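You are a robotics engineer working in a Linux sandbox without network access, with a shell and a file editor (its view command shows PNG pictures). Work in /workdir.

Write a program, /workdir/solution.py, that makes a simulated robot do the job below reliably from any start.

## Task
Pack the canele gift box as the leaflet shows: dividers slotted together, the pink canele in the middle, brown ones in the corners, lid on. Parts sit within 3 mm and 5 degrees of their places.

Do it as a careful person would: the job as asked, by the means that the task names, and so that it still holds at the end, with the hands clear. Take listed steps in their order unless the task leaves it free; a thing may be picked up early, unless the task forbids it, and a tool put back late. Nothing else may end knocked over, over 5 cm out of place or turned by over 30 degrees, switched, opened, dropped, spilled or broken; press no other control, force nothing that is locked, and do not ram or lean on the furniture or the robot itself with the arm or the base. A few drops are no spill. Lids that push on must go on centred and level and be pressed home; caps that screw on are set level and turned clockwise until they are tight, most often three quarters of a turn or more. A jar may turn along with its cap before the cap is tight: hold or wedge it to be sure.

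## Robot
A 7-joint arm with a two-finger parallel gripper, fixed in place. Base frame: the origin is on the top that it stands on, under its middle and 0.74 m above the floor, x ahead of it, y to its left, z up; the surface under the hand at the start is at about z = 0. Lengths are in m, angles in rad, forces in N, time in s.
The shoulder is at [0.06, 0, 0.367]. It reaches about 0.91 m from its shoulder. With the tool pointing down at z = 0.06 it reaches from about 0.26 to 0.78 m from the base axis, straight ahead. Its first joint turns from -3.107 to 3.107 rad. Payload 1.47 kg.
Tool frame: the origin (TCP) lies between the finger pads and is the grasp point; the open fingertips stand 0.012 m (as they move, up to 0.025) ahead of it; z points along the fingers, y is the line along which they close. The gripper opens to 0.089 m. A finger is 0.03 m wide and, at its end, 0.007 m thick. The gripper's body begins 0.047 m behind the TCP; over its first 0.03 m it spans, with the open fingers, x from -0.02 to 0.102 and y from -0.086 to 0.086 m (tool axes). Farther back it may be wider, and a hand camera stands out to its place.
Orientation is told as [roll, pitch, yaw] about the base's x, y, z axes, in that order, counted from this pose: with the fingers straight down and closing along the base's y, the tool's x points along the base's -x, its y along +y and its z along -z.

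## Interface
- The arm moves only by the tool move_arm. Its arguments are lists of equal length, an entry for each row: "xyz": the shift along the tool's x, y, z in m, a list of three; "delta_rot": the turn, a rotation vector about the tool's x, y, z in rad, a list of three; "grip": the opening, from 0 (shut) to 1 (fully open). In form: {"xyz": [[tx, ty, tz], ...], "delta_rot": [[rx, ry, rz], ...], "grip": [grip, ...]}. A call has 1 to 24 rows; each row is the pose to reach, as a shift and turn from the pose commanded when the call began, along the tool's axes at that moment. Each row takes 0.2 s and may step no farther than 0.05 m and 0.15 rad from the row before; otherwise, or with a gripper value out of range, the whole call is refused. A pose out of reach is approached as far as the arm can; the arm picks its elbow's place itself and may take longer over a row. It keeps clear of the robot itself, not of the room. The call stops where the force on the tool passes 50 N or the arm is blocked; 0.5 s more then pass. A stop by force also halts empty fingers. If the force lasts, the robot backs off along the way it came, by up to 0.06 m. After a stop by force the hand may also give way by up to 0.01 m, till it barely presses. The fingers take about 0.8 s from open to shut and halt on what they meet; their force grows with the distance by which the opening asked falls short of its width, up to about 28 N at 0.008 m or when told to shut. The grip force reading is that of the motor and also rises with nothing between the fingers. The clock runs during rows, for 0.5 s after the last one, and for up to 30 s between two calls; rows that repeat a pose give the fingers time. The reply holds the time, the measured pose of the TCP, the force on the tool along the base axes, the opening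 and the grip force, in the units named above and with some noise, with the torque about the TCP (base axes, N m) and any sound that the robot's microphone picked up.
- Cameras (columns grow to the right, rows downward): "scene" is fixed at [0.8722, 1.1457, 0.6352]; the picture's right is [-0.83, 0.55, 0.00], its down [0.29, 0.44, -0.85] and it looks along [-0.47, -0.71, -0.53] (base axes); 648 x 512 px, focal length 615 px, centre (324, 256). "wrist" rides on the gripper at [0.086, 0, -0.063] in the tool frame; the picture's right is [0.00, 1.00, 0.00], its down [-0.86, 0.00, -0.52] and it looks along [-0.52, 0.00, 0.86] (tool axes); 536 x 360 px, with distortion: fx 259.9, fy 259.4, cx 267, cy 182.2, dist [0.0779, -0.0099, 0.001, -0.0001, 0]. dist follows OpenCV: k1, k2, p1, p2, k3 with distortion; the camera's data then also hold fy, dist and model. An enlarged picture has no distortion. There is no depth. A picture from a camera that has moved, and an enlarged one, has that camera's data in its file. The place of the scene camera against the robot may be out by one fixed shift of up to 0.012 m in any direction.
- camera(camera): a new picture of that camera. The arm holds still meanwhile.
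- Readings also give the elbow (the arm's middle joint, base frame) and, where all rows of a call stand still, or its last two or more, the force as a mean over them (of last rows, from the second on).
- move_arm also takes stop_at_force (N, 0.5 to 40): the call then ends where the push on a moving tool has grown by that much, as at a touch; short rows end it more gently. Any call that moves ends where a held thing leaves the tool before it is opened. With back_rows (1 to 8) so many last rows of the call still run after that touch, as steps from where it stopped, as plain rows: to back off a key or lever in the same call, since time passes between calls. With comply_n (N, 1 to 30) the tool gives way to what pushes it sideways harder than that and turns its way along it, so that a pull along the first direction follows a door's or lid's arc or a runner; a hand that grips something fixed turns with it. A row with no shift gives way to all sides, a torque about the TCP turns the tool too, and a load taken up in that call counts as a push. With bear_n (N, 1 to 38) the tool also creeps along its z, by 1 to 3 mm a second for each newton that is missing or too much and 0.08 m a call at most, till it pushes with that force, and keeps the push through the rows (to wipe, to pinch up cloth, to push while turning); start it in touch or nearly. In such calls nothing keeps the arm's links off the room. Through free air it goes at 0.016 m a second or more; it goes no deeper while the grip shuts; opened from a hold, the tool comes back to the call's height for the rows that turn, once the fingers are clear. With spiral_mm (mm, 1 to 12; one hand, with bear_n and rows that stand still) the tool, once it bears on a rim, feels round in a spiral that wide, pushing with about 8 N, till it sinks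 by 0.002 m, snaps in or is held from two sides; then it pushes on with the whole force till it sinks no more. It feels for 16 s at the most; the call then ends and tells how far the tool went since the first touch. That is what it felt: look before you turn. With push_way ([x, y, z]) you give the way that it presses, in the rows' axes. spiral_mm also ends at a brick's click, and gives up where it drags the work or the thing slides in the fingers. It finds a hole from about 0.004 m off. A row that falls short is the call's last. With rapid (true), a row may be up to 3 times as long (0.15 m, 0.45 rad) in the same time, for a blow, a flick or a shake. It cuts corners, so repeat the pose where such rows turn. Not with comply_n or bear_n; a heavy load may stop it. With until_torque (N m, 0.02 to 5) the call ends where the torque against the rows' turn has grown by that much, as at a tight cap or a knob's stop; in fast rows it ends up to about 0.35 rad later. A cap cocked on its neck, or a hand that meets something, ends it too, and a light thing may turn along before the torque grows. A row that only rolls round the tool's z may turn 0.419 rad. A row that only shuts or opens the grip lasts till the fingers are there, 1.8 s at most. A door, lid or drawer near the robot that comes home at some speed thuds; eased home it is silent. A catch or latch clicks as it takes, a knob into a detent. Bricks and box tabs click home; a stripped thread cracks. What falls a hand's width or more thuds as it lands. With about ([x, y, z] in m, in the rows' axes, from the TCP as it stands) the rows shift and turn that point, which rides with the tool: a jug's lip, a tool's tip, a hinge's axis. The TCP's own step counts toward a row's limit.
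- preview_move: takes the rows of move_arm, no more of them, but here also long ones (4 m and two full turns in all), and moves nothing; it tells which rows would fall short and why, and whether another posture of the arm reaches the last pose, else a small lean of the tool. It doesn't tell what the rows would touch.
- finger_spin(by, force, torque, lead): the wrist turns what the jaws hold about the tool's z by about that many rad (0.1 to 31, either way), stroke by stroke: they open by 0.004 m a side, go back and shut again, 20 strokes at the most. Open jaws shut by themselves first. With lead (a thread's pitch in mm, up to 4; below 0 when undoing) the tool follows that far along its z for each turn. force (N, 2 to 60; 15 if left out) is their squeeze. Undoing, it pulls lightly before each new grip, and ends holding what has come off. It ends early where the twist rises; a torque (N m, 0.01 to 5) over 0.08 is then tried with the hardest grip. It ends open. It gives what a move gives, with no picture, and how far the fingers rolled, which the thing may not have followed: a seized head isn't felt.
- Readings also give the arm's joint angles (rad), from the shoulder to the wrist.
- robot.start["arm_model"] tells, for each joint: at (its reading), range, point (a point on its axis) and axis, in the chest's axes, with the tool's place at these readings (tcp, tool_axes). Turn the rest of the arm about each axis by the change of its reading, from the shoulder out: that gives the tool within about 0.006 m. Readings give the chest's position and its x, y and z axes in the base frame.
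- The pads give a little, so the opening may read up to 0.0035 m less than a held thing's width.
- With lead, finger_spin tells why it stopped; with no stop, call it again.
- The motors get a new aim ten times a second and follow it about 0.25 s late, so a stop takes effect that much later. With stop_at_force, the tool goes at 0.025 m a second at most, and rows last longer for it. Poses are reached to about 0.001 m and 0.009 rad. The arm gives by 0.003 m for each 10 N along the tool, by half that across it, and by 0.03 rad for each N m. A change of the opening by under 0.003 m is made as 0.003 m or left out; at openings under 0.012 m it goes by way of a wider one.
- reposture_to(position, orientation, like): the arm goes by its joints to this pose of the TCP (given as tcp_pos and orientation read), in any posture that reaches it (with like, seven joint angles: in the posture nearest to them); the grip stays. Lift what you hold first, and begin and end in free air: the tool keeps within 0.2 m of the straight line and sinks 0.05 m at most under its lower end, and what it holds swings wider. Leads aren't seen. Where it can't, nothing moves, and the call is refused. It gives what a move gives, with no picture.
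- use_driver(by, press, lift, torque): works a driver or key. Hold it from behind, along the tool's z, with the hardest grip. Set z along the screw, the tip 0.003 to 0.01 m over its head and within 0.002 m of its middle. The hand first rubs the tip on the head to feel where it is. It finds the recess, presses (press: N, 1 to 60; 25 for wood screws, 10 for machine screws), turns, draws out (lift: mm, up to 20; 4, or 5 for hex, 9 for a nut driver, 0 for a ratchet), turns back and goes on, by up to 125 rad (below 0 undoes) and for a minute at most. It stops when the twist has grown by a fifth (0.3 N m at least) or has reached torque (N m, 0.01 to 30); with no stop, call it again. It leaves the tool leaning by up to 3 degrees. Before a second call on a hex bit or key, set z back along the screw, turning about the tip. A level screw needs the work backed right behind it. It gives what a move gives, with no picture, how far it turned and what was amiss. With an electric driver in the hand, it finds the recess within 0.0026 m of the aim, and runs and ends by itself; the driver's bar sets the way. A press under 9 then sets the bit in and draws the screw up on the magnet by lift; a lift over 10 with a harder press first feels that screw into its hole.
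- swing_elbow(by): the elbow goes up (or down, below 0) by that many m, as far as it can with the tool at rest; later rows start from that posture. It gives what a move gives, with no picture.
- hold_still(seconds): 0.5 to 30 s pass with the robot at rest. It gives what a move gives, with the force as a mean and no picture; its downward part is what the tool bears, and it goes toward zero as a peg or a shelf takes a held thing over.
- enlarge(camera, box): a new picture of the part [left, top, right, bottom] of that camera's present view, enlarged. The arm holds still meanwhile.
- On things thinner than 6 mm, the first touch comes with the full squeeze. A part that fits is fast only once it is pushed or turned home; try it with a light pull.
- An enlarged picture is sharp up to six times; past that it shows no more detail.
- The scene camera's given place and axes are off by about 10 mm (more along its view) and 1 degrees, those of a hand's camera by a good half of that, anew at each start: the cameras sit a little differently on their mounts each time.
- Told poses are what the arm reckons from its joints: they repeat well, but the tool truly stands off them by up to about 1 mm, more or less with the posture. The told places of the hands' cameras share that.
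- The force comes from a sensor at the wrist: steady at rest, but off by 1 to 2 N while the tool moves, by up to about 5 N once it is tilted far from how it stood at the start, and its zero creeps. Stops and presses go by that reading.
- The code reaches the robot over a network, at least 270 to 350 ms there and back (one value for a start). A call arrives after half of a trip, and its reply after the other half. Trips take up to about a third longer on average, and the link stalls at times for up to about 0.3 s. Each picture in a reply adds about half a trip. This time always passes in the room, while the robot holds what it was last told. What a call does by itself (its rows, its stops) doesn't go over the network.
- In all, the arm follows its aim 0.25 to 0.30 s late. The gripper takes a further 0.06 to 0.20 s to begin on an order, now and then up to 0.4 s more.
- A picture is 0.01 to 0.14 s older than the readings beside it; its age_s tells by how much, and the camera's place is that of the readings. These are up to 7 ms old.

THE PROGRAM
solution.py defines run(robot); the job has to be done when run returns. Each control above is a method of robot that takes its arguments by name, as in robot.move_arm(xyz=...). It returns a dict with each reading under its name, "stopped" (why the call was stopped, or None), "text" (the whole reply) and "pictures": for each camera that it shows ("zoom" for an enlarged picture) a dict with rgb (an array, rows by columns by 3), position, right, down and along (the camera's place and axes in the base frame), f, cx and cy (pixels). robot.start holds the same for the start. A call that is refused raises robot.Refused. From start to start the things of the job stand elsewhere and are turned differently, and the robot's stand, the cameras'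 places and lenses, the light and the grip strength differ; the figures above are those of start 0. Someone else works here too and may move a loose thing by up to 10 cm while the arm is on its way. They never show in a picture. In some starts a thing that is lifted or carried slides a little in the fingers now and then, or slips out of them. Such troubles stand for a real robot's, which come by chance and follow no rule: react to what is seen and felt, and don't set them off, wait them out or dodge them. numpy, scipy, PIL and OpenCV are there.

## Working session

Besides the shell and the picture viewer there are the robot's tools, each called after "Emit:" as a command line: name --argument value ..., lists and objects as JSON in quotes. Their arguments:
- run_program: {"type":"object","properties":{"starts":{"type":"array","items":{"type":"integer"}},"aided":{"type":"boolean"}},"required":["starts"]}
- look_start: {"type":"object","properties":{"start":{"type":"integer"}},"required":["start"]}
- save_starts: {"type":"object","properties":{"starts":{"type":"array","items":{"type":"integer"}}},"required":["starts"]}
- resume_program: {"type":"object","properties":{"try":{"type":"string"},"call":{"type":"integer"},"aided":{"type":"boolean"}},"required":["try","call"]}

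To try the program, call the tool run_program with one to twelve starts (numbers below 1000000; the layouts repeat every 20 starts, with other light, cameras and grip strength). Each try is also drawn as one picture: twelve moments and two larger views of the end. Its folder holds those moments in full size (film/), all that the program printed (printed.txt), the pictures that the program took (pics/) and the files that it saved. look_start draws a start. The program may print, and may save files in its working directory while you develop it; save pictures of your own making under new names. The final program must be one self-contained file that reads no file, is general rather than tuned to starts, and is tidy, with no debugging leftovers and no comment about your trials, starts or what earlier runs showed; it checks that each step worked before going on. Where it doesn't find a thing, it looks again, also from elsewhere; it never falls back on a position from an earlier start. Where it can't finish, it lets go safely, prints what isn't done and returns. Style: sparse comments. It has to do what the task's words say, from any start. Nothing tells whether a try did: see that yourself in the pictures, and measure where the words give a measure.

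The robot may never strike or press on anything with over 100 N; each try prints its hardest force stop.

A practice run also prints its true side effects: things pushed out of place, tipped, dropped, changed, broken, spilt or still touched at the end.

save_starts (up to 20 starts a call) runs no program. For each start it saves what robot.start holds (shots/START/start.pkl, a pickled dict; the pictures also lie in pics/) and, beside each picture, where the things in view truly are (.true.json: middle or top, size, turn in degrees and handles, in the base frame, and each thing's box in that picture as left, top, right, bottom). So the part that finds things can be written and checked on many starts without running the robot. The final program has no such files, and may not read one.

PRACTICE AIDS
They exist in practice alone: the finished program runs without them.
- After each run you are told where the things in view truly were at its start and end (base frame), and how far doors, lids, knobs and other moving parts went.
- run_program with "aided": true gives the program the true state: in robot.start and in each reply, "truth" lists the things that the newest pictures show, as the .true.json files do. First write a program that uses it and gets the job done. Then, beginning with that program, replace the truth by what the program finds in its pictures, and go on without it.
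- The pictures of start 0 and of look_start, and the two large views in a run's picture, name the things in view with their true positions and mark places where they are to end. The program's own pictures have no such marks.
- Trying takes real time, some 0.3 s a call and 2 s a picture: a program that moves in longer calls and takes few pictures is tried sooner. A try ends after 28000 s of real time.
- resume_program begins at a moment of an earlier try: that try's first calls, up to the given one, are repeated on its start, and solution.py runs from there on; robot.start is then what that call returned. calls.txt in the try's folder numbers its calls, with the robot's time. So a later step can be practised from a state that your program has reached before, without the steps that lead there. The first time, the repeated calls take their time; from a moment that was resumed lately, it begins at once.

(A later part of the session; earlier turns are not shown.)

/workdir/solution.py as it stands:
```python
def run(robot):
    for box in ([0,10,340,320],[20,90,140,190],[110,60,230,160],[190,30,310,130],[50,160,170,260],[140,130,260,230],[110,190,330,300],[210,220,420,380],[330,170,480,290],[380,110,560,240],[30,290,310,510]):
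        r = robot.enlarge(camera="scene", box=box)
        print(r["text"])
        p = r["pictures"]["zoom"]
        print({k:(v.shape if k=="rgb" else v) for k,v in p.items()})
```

```bash
cd /workdir && ls runs/004_start1 runs/004_start1/pics; cat > mont.py <<'EOF'
import sys,cv2,numpy as np
def mont(files,cols,out,scale=1.0):
    ims=[cv2.imread(f) for f in files]
    h=max(i.shape[0] for i in ims); w=max(i.shape[1] for i in ims)
    ims=[cv2.copyMakeBorder(i,0,h-i.shape[0],0,w-i.shape[1],cv2.BORDER_CONSTANT) for i in ims]
    while len(ims)%cols: ims.append(np.zeros_like(ims[0]))
    m=np.vstack([np.hstack(ims[i:i+cols]) for i in range(0,len(ims),cols)])
    if scale!=1: m=cv2.resize(m,None,fx=scale,fy=scale,interpolation=cv2.INTER_AREA if scale<1 else cv2.INTER_CUBIC)
    cv2.imwrite(out,m)
if __name__=="__main__":
    mont(sys.argv[4:],int(sys.argv[2]),sys.argv[1],float(sys.argv[3]))
EOF
f=($(ls runs/004_start1/pics/*zoom*.png)); python3 mont.py m1.png 3 1 ${f[@]:0:6}; python3 mont.py m2.png 3 1 ${f[@]:6:5}
python3 -c "
import pickle,json,cv2,numpy as np
for s in range(10,20):
    d=pickle.load(open(f'shots/{s}/start.pkl','rb'))
    print('==',s,d['tcp_pos'],d['joint angles'],d['pictures']['scene']['position'])
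    t=json.load(open(f'shots/{s}/pics/000_scene.true.json'))
    print('   ','; '.join(f\"{th['name'][:9]} {th['centre'][:2]} {th['yaw']}\" for th in t['things']))
"; python3 mont.py m3.png 4 0.75 shots/1?/pics/000_scene.png
```

```text
runs/004_start1:
calls.txt
film
film.png
pics
printed.txt
solution.py

runs/004_start1/pics:
000_scene.json
000_scene.png
000_wrist.json
000_wrist.png
001_zoom.json
001_zoom.png
002_zoom.json
002_zoom.png
003_zoom.json
003_zoom.png
004_zoom.json
004_zoom.png
005_zoom.json
005_zoom.png
006_zoom.json
006_zoom.png
007_zoom.json
007_zoom.png
008_zoom.json
008_zoom.png
009_zoom.json
009_zoom.png
011_zoom.json
011_zoom.png
012_zoom.json
012_zoom.png
== 10 [0.2691, 0.3289, 0.3466] [0.897, -0.281, 0.098, 2.272, 0.03, 1.148, -2.162] [ 0.8524 -0.2408  1.2368]
    paulownia [0.462, 0.313] 95.0; box divid [0.436, 0.475] 172.0; box divid [0.441, 0.509] 172.0; box divid [0.445, 0.542] 172.0; box divid [0.45, 0.576] 172.0; plain can [0.375, 0.005] 90.0; plain can [0.375, 0.08] 107.0; plain can [0.375, 0.155] 124.0; plain can [0.45, 0.005] 141.0; matcha ca [0.45, 0.08] 158.0; matcha ca [0.45, 0.155] 175.0; matcha ca [0.524, -0.024] -21.0; matcha ca [0.525, 0.08] -151.0; berry can [0.525, 0.155] -134.0; wooden bo [0.423, 0.749] 52.0; canele bo [0.212, 0.391] 89.0
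== 11 [0.3601, 0.3559, 0.3399] [0.777, -0.021, 0.093, 2.028, 0.002, 1.134, -2.274] [ 0.9081 -0.0793  0.8121]
    paulownia [0.402, 0.385] 95.0; box divid [0.386, 0.531] 173.0; box divid [0.389, 0.564] 173.0; box divid [0.393, 0.598] 173.0; box divid [0.397, 0.632] 173.0; plain can [0.325, 0.055] 90.0; plain can [0.325, 0.13] 107.0; plain can [0.325, 0.205] 124.0; plain can [0.4, 0.055] 141.0; matcha ca [0.4, 0.13] 158.0; matcha ca [0.4, 0.205] 175.0; matcha ca [0.456, -0.023] 165.0; matcha ca [0.475, 0.13] -151.0; berry can [0.475, 0.205] -134.0; wooden bo [0.407, 0.77] 92.0; canele bo [0.159, 0.408] 88.0
== 12 [0.13, 0.3818, 0.2601] [1.279, -0.182, 0.108, 2.438, 0.024, 0.887, -1.773] [ 0.8985 -0.1672  0.6685]
    paulownia [0.455, 0.332] 81.0; box divid [0.45, 0.474] -180.0; box divid [0.45, 0.508] -180.0; box divid [0.45, 0.542] -180.0; box divid [0.45, 0.576] -180.0; plain can [0.375, 0.005] 90.0; plain can [0.375, 0.08] 107.0; plain can [0.375, 0.155] 124.0; plain can [0.45, 0.005] 141.0; matcha ca [0.45, 0.08] 158.0; matcha ca [0.46, 0.167] 66.0; matcha ca [0.525, 0.005] -168.0; matcha ca [0.525, 0.08] -151.0; berry can [0.525, 0.155] -134.0; wooden bo [0.433, 0.755] 1.0; canele bo [0.217, 0.382] 92.0
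== 13 [0.3552, 0.1353, 0.3061] [0.993, -0.55, -0.51, 2.546, -0.288, 1.105, -2.464] [0.9235 0.954  0.729 ]
    paulownia [0.395, 0.327] 95.0; box divid [0.384, 0.483] 167.0; box divid [0.392, 0.516] 167.0; box divid [0.399, 0.549] 167.0; box divid [0.407, 0.582] 167.0; plain can [0.325, 0.005] 90.0; plain can [0.325, 0.08] 107.0; plain can [0.325, 0.155] 124.0; plain can [0.4, 0.005] 141.0; matcha ca [0.4, 0.08] 158.0; matcha ca [0.4, 0.155] 175.0; matcha ca [0.475, 0.005] -168.0; matcha ca [0.475, 0.08] -151.0; berry can [0.475, 0.155] -134.0; wooden bo [0.454, 0.748] -108.0; canele bo [0.4, 0.08] 90.0
== 14 [0.287, 0.2679, 0.2455] [0.754, -0.284, 0.112, 2.583, 0.044, 0.843, -2.307] [ 0.917  -0.2233  1.2347]
    paulownia [0.395, 0.327] 94.0; box divid [0.4, 0.474] -180.0; box divid [0.4, 0.508] -180.0; box divid [0.4, 0.542] -180.0; box divid [0.4, 0.576] -180.0; plain can [0.325, 0.005] 90.0; plain can [0.325, 0.08] 107.0; plain can [0.325, 0.155] 124.0; plain can [0.4, 0.005] 141.0; matcha ca [0.4, 0.08] 158.0; matcha ca [0.4, 0.155] 175.0; matcha ca [0.46, -0.063] -77.0; matcha ca [0.475, 0.08] -151.0; berry can [0.475, 0.155] -134.0; wooden bo [0.377, 0.74] 115.0; canele bo [0.157, 0.362] 88.0
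== 15 [0.4696, 0.2549, 0.2592] [0.143, 0.131, 0.424, 2.101, -0.066, 0.922, -2.538] [0.9694 1.2791 1.027 ]
    paulownia [0.383, 0.386] 3.0; box divid [0.4, 0.524] -180.0; box divid [0.4, 0.558] -180.0; box divid [0.4, 0.592] -180.0; box divid [0.4, 0.626] -180.0; plain can [0.325, 0.055] 90.0; plain can [0.325, 0.13] 107.0; plain can [0.325, 0.205] 124.0; plain can [0.4, 0.055] 141.0; matcha ca [0.4, 0.13] 158.0; matcha ca [0.4, 0.205] 175.0; matcha ca [0.472, 0.041] 37.0; matcha ca [0.475, 0.13] -151.0; berry can [0.475, 0.205] -134.0; wooden bo [0.301, 0.786] -143.0; canele bo [0.4, 0.13] 90.0
== 16 [0.4616, 0.0345, 0.3062] [1.484, -0.684, -1.199, 2.269, -0.672, 1.243, -2.512] [0.8202 0.0717 0.9367]
    paulownia [0.388, 0.375] 85.0; box divid [0.41, 0.529] 178.0; box divid [0.411, 0.563] 178.0; box divid [0.413, 0.597] 178.0; box divid [0.414, 0.631] 178.0; plain can [0.325, 0.055] 90.0; plain can [0.325, 0.13] 107.0; plain can [0.325, 0.205] 124.0; plain can [0.4, 0.055] 141.0; matcha ca [0.4, 0.13] 158.0; matcha ca [0.4, 0.205] 175.0; matcha ca [0.475, 0.055] -168.0; matcha ca [0.475, 0.13] -151.0; berry can [0.475, 0.205] -134.0; wooden bo [0.301, 0.789] 18.0; canele bo [0.4, 0.13] 90.0
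== 17 [0.2317, 0.4802, 0.2913] [1.129, 0.166, 0.103, 1.944, -0.019, 1.031, -1.901] [ 0.9138 -0.1344  0.7065]
    paulownia [0.409, 0.326] 97.0; box divid [0.4, 0.474] -180.0; box divid [0.4, 0.508] -180.0; box divid [0.4, 0.542] -180.0; box divid [0.4, 0.576] -180.0; plain can [0.325, 0.005] 90.0; plain can [0.325, 0.08] 107.0; plain can [0.325, 0.155] 124.0; plain can [0.389, 0.004] -55.0; matcha ca [0.4, 0.08] 158.0; matcha ca [0.4, 0.155] 175.0; matcha ca [0.475, 0.005] -168.0; matcha ca [0.475, 0.08] -151.0; berry can [0.475, 0.155] -134.0; wooden bo [0.469, 0.736] -35.0; canele bo [0.159, 0.369] 91.0
== 18 [0.2055, 0.4107, 0.2831] [1.108, -0.061, 0.12, 2.241, 0.009, 0.962, -1.918] [0.6924 1.1098 0.6884]
    paulownia [0.285, 0.379] 77.0; box divid [0.294, 0.539] -174.0; box divid [0.29, 0.573] -174.0; box divid [0.287, 0.607] -174.0; box divid [0.283, 0.641] -174.0; plain can [0.234, 0.035] -57.0; plain can [0.225, 0.13] 107.0; plain can [0.225, 0.205] 124.0; plain can [0.3, 0.055] 141.0; matcha ca [0.3, 0.13] 158.0; matcha ca [0.3, 0.205] 175.0; matcha ca [0.367, 0.001] -130.0; matcha ca [0.375, 0.13] -151.0; berry can [0.375, 0.205] -134.0; wooden bo [0.298, 0.784] 90.0; canele bo [0.061, 0.431] 91.0
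== 19 [0.454, 0.0913, 0.3365] [1.613, -0.688, -1.141, 2.208, -0.637, 1.319, -2.381] [0.7074 1.0257 0.8244]
    paulownia [0.326, 0.382] 99.0; box divid [0.276, 0.535] -177.0; box divid [0.274, 0.569] -177.0; box divid [0.272, 0.603] -177.0; box divid [0.27, 0.637] -177.0; plain can [0.225, 0.055] 90.0; plain can [0.225, 0.13] 107.0; plain can [0.225, 0.205] 124.0; plain can [0.3, 0.055] 141.0; matcha ca [0.3, 0.13] 158.0; matcha ca [0.3, 0.205] 175.0; matcha ca [0.367, 0.02] 115.0; matcha ca [0.375, 0.13] -151.0; berry can [0.375, 0.205] -134.0; wooden bo [0.227, 0.786] 95.0; canele bo [0.3, 0.13] 90.0
```

View /workdir/m1.png

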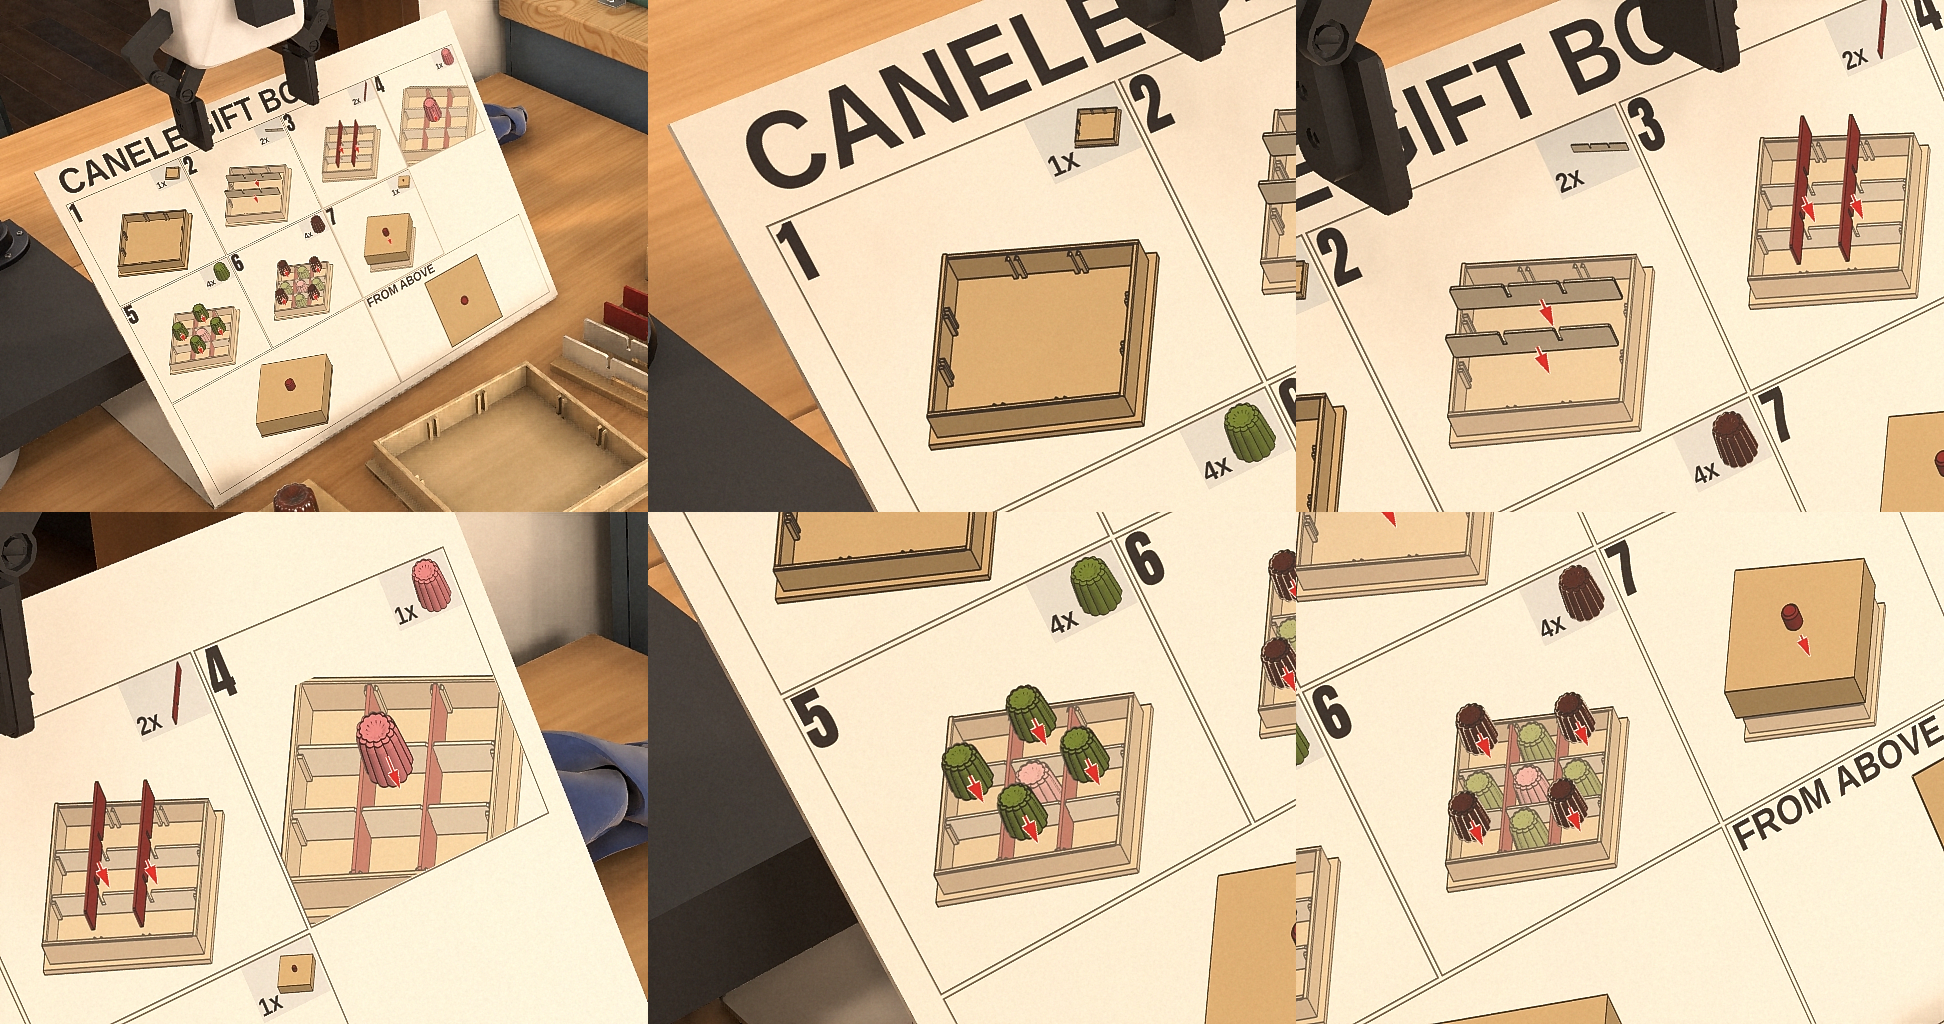

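View /workdir/m2.png

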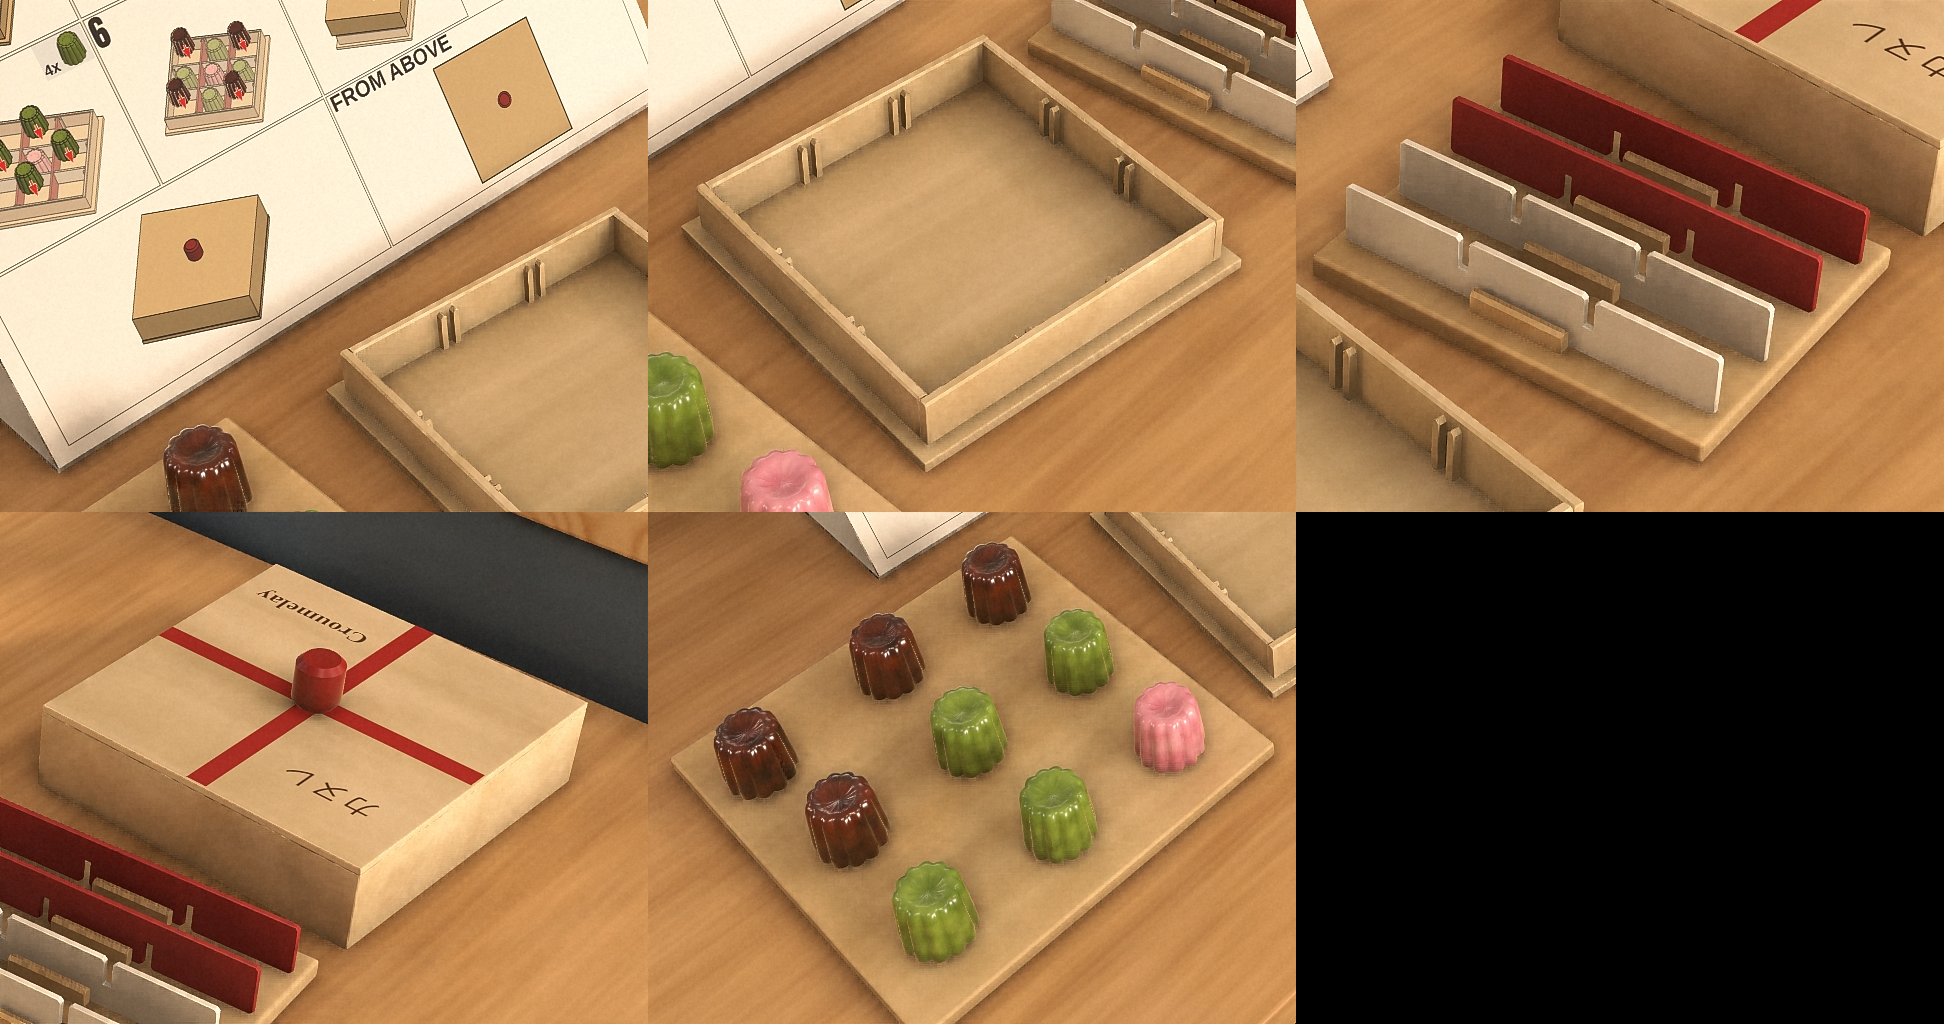

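View /workdir/m3.png

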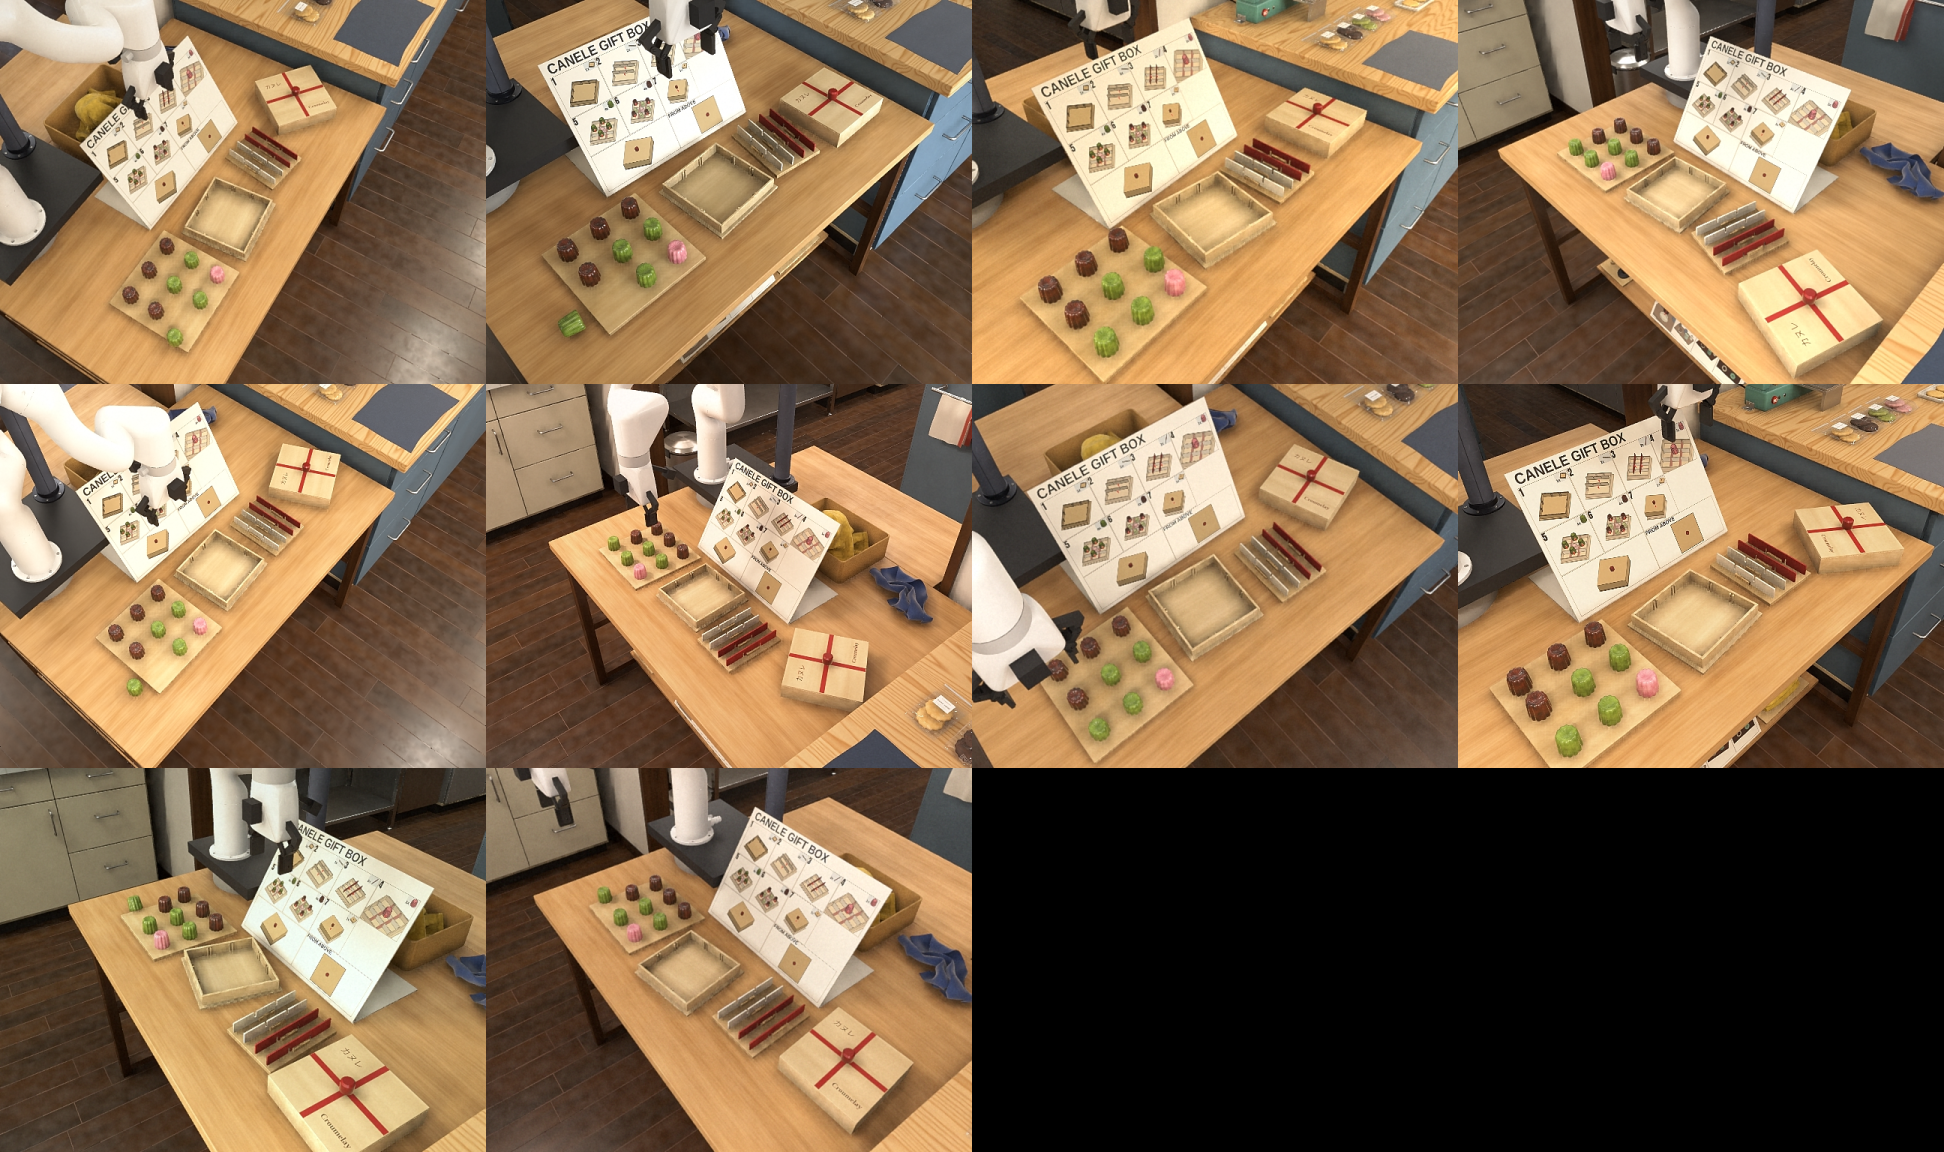

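```bash
cd /workdir && python3 -c "
import pickle,json,cv2,numpy as np
for s in range(20):
    for c in ('scene','wrist'):
        t=json.load(open(f'shots/{s}/pics/000_{c}.true.json'))
        for th in t['things']:
            if th['tilt'] or (th['name'].endswith('canele') and th['foot_top_z']!=[0.01,0.047]): print(s,c,th)
names={}
for s in range(20):
    for c in ('scene','wrist'):
        t=json.load(open(f'shots/{s}/pics/000_{c}.true.json'))
        for th in t['things']: names.setdefault(th['name'],th)
for n in names.values(): print(n)
"
```

```text
2 scene {'name': 'matcha canele', 'centre': [0.443, -0.017, 0.019], 'size': [0.037, 0.037, 0.037], 'yaw': -98.0, 'tilt': 0, 'foot_top_z': [0.0, 0.037], 'box': [150, 198, 169, 219]}
2 wrist {'name': 'matcha canele', 'centre': [0.443, -0.017, 0.019], 'size': [0.037, 0.037, 0.037], 'yaw': -98.0, 'tilt': 0, 'foot_top_z': [0.0, 0.037], 'box': [-21, 49, 39, 95]}
4 scene {'name': 'matcha canele', 'centre': [0.49, -0.064, 0.019], 'size': [0.037, 0.037, 0.037], 'yaw': -32.0, 'tilt': 0, 'foot_top_z': [0.0, 0.037], 'box': [162, 398, 186, 426]}
4 wrist {'name': 'matcha canele', 'centre': [0.49, -0.064, 0.019], 'size': [0.037, 0.037, 0.037], 'yaw': -32.0, 'tilt': 0, 'foot_top_z': [0.0, 0.037], 'box': [217, 105, 246, 138]}
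11 scene {'name': 'matcha canele', 'centre': [0.456, -0.023, 0.017], 'size': [0.037, 0.037, 0.037], 'yaw': 165.0, 'tilt': 94, 'foot_top_z': [-0.011, 0.044], 'box': [96, 413, 133, 450]}
11 wrist {'name': 'matcha canele', 'centre': [0.456, -0.023, 0.017], 'size': [0.037, 0.037, 0.037], 'yaw': 165.0, 'tilt': 94, 'foot_top_z': [-0.011, 0.044], 'box': [-2, 145, 44, 172]}
14 scene {'name': 'matcha canele', 'centre': [0.46, -0.063, 0.019], 'size': [0.037, 0.037, 0.037], 'yaw': -77.0, 'tilt': 0, 'foot_top_z': [0.0, 0.037], 'box': [169, 392, 191, 417]}
14 wrist {'name': 'matcha canele', 'centre': [0.46, -0.063, 0.019], 'size': [0.037, 0.037, 0.037], 'yaw': -77.0, 'tilt': 0, 'foot_top_z': [0.0, 0.037], 'box': [-5, 217, 47, 255]}
18 scene {'name': 'matcha canele', 'centre': [0.367, 0.001, 0.024], 'size': [0.037, 0.037, 0.037], 'yaw': -130.0, 'tilt': 22, 'foot_top_z': [-0.003, 0.051], 'box': [170, 170, 191, 191]}
18 wrist {'name': 'matcha canele', 'centre': [0.367, 0.001, 0.024], 'size': [0.037, 0.037, 0.037], 'yaw': -130.0, 'tilt': 22, 'foot_top_z': [-0.003, 0.051], 'box': [-18, 200, 11, 232]}
{'name': 'paulownia box', 'centre': [0.476, 0.33, 0.016], 'size': [0.186, 0.186, 0.032], 'yaw': 98.0, 'tilt': 0, 'foot_top_z': [0.0, 0.032], 'box': [183, 255, 328, 351]}
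{'name': 'box divider', 'centre': [0.493, 0.472, 0.023], 'size': [0.161, 0.003, 0.026], 'yaw': -178.0, 'tilt': 0, 'foot_top_z': [0.01, 0.036], 'box': [241, 316, 328, 365]}
{'name': 'plain canele', 'centre': [0.375, 0.005, 0.029], 'size': [0.037, 0.037, 0.037], 'yaw': 90.0, 'tilt': 0, 'foot_top_z': [0.01, 0.047], 'box': [218, 198, 235, 219]}
{'name': 'matcha canele', 'centre': [0.45, 0.08, 0.029], 'size': [0.037, 0.037, 0.037], 'yaw': 158.0, 'tilt': 0, 'foot_top_z': [0.01, 0.047], 'box': [200, 220, 219, 243]}
{'name': 'berry canele', 'centre': [0.525, 0.155, 0.029], 'size': [0.037, 0.037, 0.037], 'yaw': -134.0, 'tilt': 0, 'foot_top_z': [0.01, 0.047], 'box': [180, 245, 200, 269]}
{'name': 'wooden box lid', 'centre': [0.396, 0.738, 0.036], 'size': [0.184, 0.184, 0.071], 'yaw': 25.0, 'tilt': 0, 'foot_top_z': [0.0, 0.071], 'box': [355, 346, 537, 502]}
{'name': 'canele box leaflet', 'centre': [0.21, 0.372, 0.133], 'size': [0.42, 0.193, 0.265], 'yaw': 90.0, 'tilt': 0, 'foot_top_z': [0.0, 0.265], 'box': [289, 110, 511, 346]}
{'name': 'canele board', 'centre': [0.4, 0.13, 0.005], 'size': [0.23, 0.23, 0.01], 'yaw': 90.0, 'tilt': 0, 'foot_top_z': [0.0, 0.01], 'box': [134, 198, 281, 284]}
```

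Emit:
look_start --start 11

```text
clock: 0.0
tcp_pos: [0.3601, 0.3559, 0.3399]
orientation: [0.0, 0.0, 0.002]
force: [0.0, 0.0, 0.0]
torque: [0.0, 0.0, 0.0]
grip_width: 0.0888
grip_force: 0.0
joint angles: [0.777, -0.021, 0.093, 2.028, 0.002, 1.134, -2.274]
elbow: [0.0888, 0.0361, 0.6611]
chest position: [-0.0, 0.0, 0.3669]
chest axes: [[1.0, 0.0004, 0.0], [-0.0004, 1.0, 0.0], [0.0, 0.0, 1.0]]
pictures: runs/005_start11/pics/000_scene.png, runs/005_start11/pics/000_wrist.png
```

```bash
cd /workdir && python3 mont.py m1.png 2 1.4 runs/005_start11/pics/000_scene.png runs/005_start11/pics/000_wrist.png; python3 mont.py m2.png 4 0.9 shots/{0,1,2,3,4,6,7,9,15,16,18,19}/pics/000_wrist.png
```

```text
(no output)
```

View /workdir/m1.png

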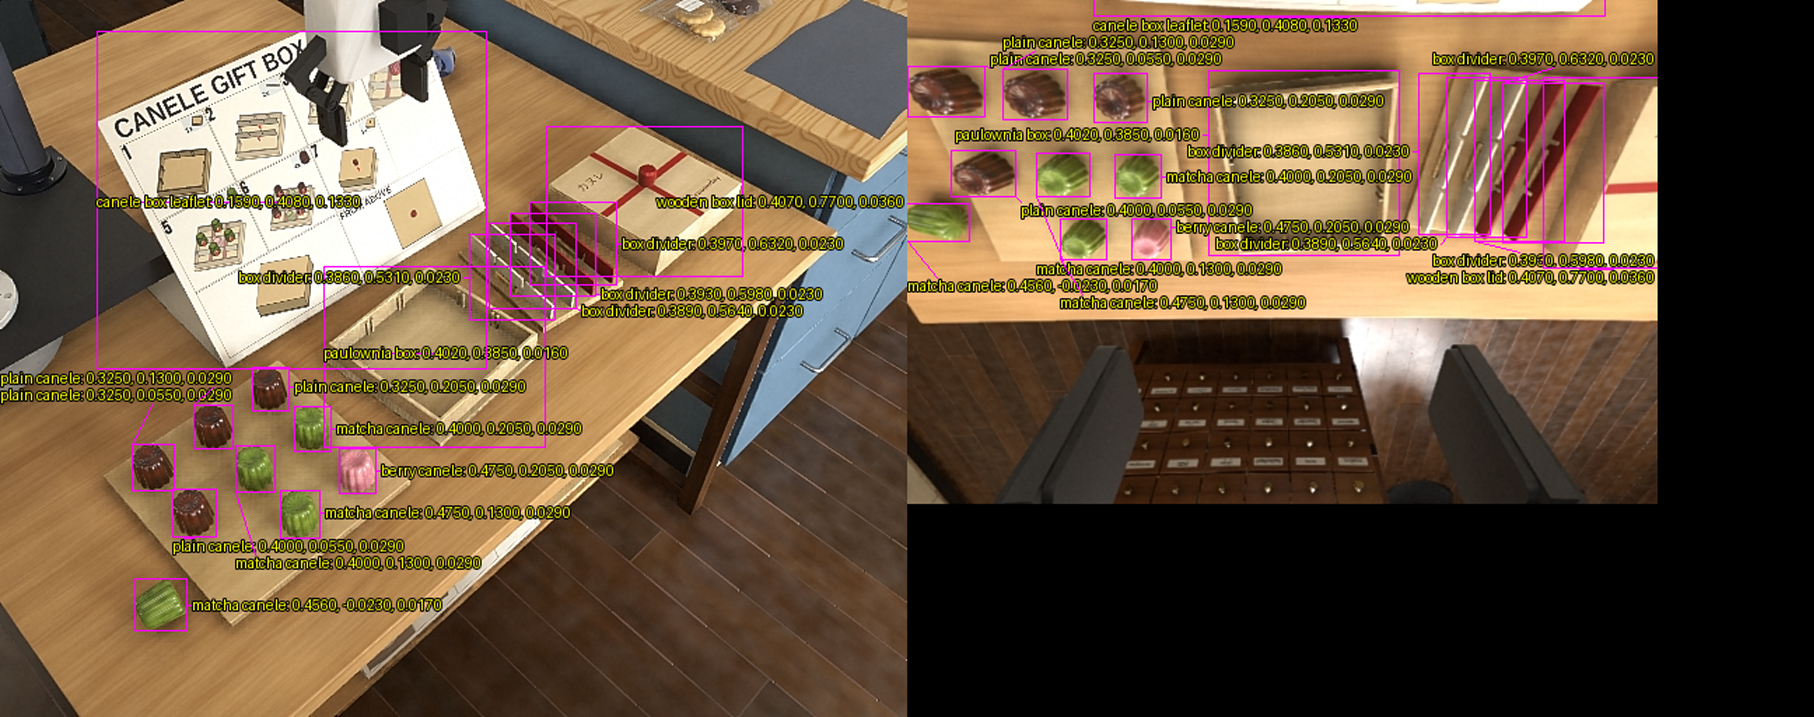

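View /workdir/m2.png

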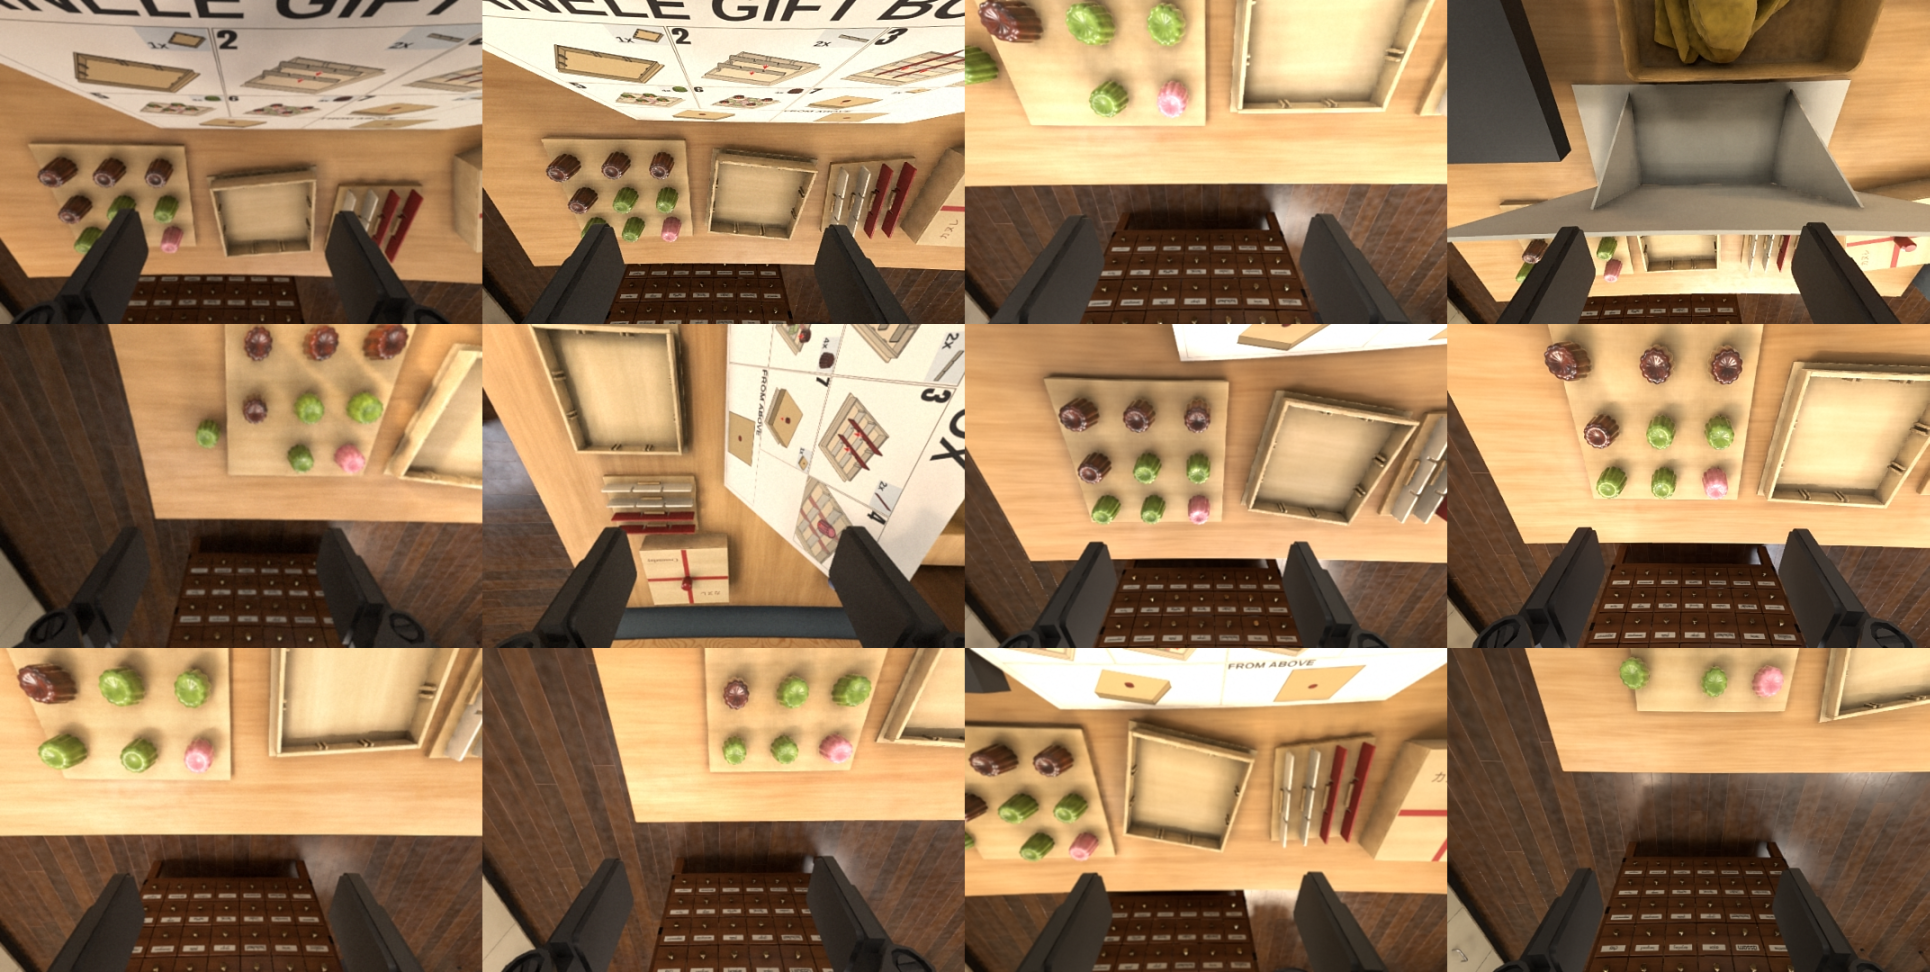

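```bash
mkdir -p /workdir/dev && cd /workdir && cat > dev/xlib.py <<'EOF'
import numpy as np, json, pickle
from scipy.spatial.transform import Rotation as Rot
R0=np.diag([-1.,1.,-1.])
def rz(a): return Rot.from_rotvec([0,0,a]).as_matrix()
def down(yaw,tilt=0.): return rz(yaw)@R0@Rot.from_rotvec([0,tilt,0]).as_matrix()
class X:
    def __init__(s,robot):
        s.r=robot; s.log=[]; s.take(robot.start); s.g=1.0
    def take(s,r):
        if 'tcp_pos' in r:
            s.last=r; s.p=np.array(r['tcp_pos']); s.R=Rot.from_euler('xyz',r['orientation']).as_matrix()@R0
        s.log.append({k:v for k,v in r.items() if k!='pictures'}|{'pics':{c:{a:b for a,b in p.items() if a!='rgb'} for c,p in r.get('pictures',{}).items()}})
        return r
    def show(s,tag=''):
        r=s.last
        print(tag,r['clock'],r['tcp_pos'],r['orientation'],'F',r['force'],'T',r['torque'],'w',r['grip_width'],r['grip_force'],'q',r['joint angles'],r['stopped'],list(r.get('pictures',{})))
    def go(s,p,R=None,g=None,step=0.04,hold=0,**kw):
        R=s.R if R is None else R
        if g is not None: s.g=g
        d=s.R.T@(np.array(p)-s.p); w=Rot.from_matrix(s.R.T@R).as_rotvec()
        n=int(max(1,np.ceil(np.linalg.norm(d)/step),np.ceil(np.linalg.norm(w)/0.14)))
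        if n>24:
            s.go(s.p+(np.array(p)-s.p)/2,s.R@Rot.from_rotvec(w/2).as_matrix(),step=step); return s.go(p,R,step=step,hold=hold,**kw)
        t=list(np.arange(1,n+1)/n)+[1]*min(hold,24-n)
        return s.take(s.r.move_arm(xyz=[(d*k).tolist() for k in t],delta_rot=[(w*k).tolist() for k in t],grip=[s.g]*len(t),**kw))
    def grip(s,g,n=1):
        s.g=g
        return s.take(s.r.move_arm(xyz=[[0,0,0]]*n,delta_rot=[[0,0,0]]*n,grip=[g]*n))
    def pic(s,c='wrist'): return s.take(s.r.camera(camera=c))
    def zoom(s,box,c='wrist'): return s.take(s.r.enlarge(camera=c,box=list(box)))
    def save(s): pickle.dump(s.log,open('log.pkl','wb'))
EOF
cat > dev/e1.py <<'EOF'
def run(robot):
    x=X(robot)
    T={t['name']:t for t in robot.start['truth']}
    print(robot.start['truth'][:2])
    b=np.array(T['paulownia box']['centre']); 
    r=x.go([b[0],b[1],0.32]); x.show('a'); print(r['text']); print(r.keys())
    for y in (-1.0,-2.0,-np.pi):
        x.go([b[0],b[1],0.30],down(y)); x.show('b')
    x.go([b[0]-0.03,b[1],0.15],down(-np.pi)); x.show('c')
    r=x.pic(); print(r['text'],r.keys())
    r=x.zoom([134,0,402,180]); print(r['text'],{k:(v.shape if k=='rgb' else v) for k,v in r['pictures']['zoom'].items()})
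    r=x.zoom([0,0,536,360]); print(r['text'],{k:(v.shape if k=='rgb' else v) for k,v in r['pictures']['zoom'].items()})
    r=x.zoom([100,200,200,360]); print(r['text'],{k:(v.shape if k=='rgb' else v) for k,v in r['pictures']['zoom'].items()})
    for g in (0.5,0.2,0.0):
        x.grip(g); x.show('g'); x.zoom([134,150,402,330])
    x.grip(1.0)
    for i in range(3):
        x.go([b[0]-0.03,b[1],0.10],down(-np.pi)); x.show('d')
    x.pic()
    x.save()
EOF
cat dev/xlib.py dev/e1.py > solution.py
```

```text
(no output)
```

Emit:
run_program --starts '[1]' --aided true

```text
start 1: the program ran to its end; ended at 28 s after 20 calls; force stops 0; side effects: none; picture: runs/006_start1/film.png
truly, at the start (base frame, m): paulownia box middle [0.405, 0.373, 0.016], turned 83.0 degrees; box divider middle [0.414, 0.524, 0.023], turned -174.0 degrees; box divider middle [0.41, 0.557, 0.023], turned -174.0 degrees; box divider middle [0.407, 0.591, 0.023], turned -174.0 degrees; box divider middle [0.403, 0.625, 0.023], turned -174.0 degrees; plain canele middle [0.33, 0.045, 0.029], turned 21.0 degrees; plain canele middle [0.325, 0.13, 0.029], turned 107.0 degrees; plain canele middle [0.325, 0.205, 0.029], turned 124.0 degrees; plain canele middle [0.4, 0.055, 0.029], turned 141.0 degrees; matcha canele middle [0.4, 0.13, 0.029], turned 158.0 degrees; matcha canele middle [0.4, 0.205, 0.029], turned 175.0 degrees; matcha canele middle [0.475, 0.055, 0.029], turned -168.0 degrees; matcha canele middle [0.475, 0.13, 0.029], turned -151.0 degrees; berry canele middle [0.475, 0.205, 0.029], turned -134.0 degrees; wooden box lid middle [0.396, 0.768, 0.036], turned 178.0 degrees; canele box leaflet middle [0.158, 0.382, 0.133], turned 89.0 degrees
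truly, at the end (base frame, m): paulownia box middle [0.405, 0.373, 0.016], turned 83.0 degrees; box divider middle [0.414, 0.524, 0.023], turned -174.0 degrees; box divider middle [0.41, 0.557, 0.023], turned -174.0 degrees; box divider middle [0.407, 0.591, 0.023], turned -174.0 degrees; box divider middle [0.403, 0.625, 0.023], turned -174.0 degrees; plain canele middle [0.33, 0.045, 0.029], turned 21.0 degrees; plain canele middle [0.325, 0.13, 0.029], turned 107.0 degrees; plain canele middle [0.325, 0.205, 0.029], turned 124.0 degrees; plain canele middle [0.4, 0.055, 0.029], turned 141.0 degrees; matcha canele middle [0.4, 0.13, 0.029], turned 158.0 degrees; matcha canele middle [0.4, 0.205, 0.029], turned 175.0 degrees; matcha canele middle [0.475, 0.055, 0.029], turned -168.0 degrees; matcha canele middle [0.475, 0.13, 0.029], turned -151.0 degrees; berry canele middle [0.475, 0.205, 0.029], turned -134.0 degrees; wooden box lid middle [0.396, 0.768, 0.036], turned 178.0 degrees; canele box leaflet middle [0.158, 0.382, 0.133], turned 89.0 degrees
048, 0.3731, 0.3004] [0.002, 0.005, -2.002] F [-0.2, 0.1, 0.0] T [-0.01, -0.03, 0.0] w 0.0888 0.0 q [0.929, 0.148, -0.108, 1.943, 0.017, 1.047, -0.328] None []
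b 10.0 [0.4047, 0.3732, 0.2996] [0.002, 0.004, 3.141] F [-0.3, 0.2, -0.1] T [-0.03, -0.05, 0.0] w 0.0888 0.0 q [0.974, 0.152, -0.155, 1.939, 0.023, 1.051, 0.81] None []
c 11.8 [0.3753, 0.3727, 0.1505] [-0.002, -0.005, 3.142] F [-0.4, 0.2, 0.0] T [-0.03, -0.07, -0.02] w 0.0888 0.0 q [1.056, 0.342, -0.19, 2.166, 0.113, 0.644, 0.785] None []
taken dict_keys(['stopped', 'text', 'taken', 'truth', 'pictures'])
2.04 times; it has an f, cx and cy of its own {'position': array([0.4612, 0.3726, 0.2126]), 'right': array([ 0.0023, -1.    , -0.0027]), 'down': array([-0.8536, -0.0033,  0.5209]), 'along': array([-0.5209,  0.0012, -0.8536]), 'f': 529.9, 'cx': 266.0, 'cy': 361.1, 'age_s': 0.036, 'rgb': (357, 536, 3)}
1.02 times; it has an f, cx and cy of its own {'position': array([0.4612, 0.3726, 0.2126]), 'right': array([ 0.0023, -1.    , -0.0028]), 'down': array([-0.8537, -0.0033,  0.5208]), 'along': array([-0.5208,  0.0013, -0.8537]), 'f': 266.0, 'cx': 266.9, 'cy': 181.0, 'age_s': 0.054, 'rgb': (357, 536, 3)}
2.32 times; it has an f, cx and cy of its own {'position': array([0.4612, 0.3726, 0.2126]), 'right': array([ 0.0023, -1.    , -0.0028]), 'down': array([-0.8537, -0.0033,  0.5208]), 'along': array([-0.5208,  0.0013, -0.8537]), 'f': 601.9, 'cx': 530.5, 'cy': -40.1, 'age_s': 0.034, 'rgb': (357, 536, 3)}
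g 15.9 [0.3751, 0.3726, 0.1503] [-0.003, -0.005, -3.142] F [-0.2, -0.1, -0.1] T [0.02, -0.03, -0.01] w 0.0444 0.0 q [1.056, 0.342, -0.19, 2.168, 0.115, 0.642, 0.785] None []
g 18.1 [0.3751, 0.3726, 0.1502] [-0.003, -0.005, -3.142] F [-0.1, 0.0, -0.1] T [0.0, -0.02, 0.0] w 0.0172 0.1 q [1.056, 0.342, -0.19, 2.168, 0.115, 0.642, 0.785] None []
g 20.1 [0.3751, 0.3726, 0.1502] [-0.003, -0.005, -3.142] F [-0.2, 0.0, 0.0] T [-0.01, -0.04, -0.01] w 0.0 21.0 q [1.056, 0.342, -0.188, 2.168, 0.115, 0.642, 0.785] None []
d 24.3 [0.3743, 0.3734, 0.1007] [0.002, 0.002, -3.142] F [0.0, 0.3, 0.3] T [-0.06, 0.01, 0.0] w 0.0888 0.1 q [1.042, 0.461, -0.164, 2.169, 0.14, 0.522, 0.773] None []
d 25.6 [0.3748, 0.3729, 0.0992] [0.002, 0.002, -3.142] F [-0.1, 0.2, 0.0] T [-0.02, -0.01, 0.0] w 0.0888 0.0 q [1.04, 0.464, -0.162, 2.169, 0.141, 0.517, 0.77] None []
d 26.8 [0.3756, 0.3723, 0.1004] [-0.005, -0.003, -3.141] F [-0.3, 0.2, -0.1] T [-0.04, -0.03, -0.01] w 0.0888 0.1 q [1.028, 0.461, -0.155, 2.171, 0.152, 0.518, 0.757] None []
```

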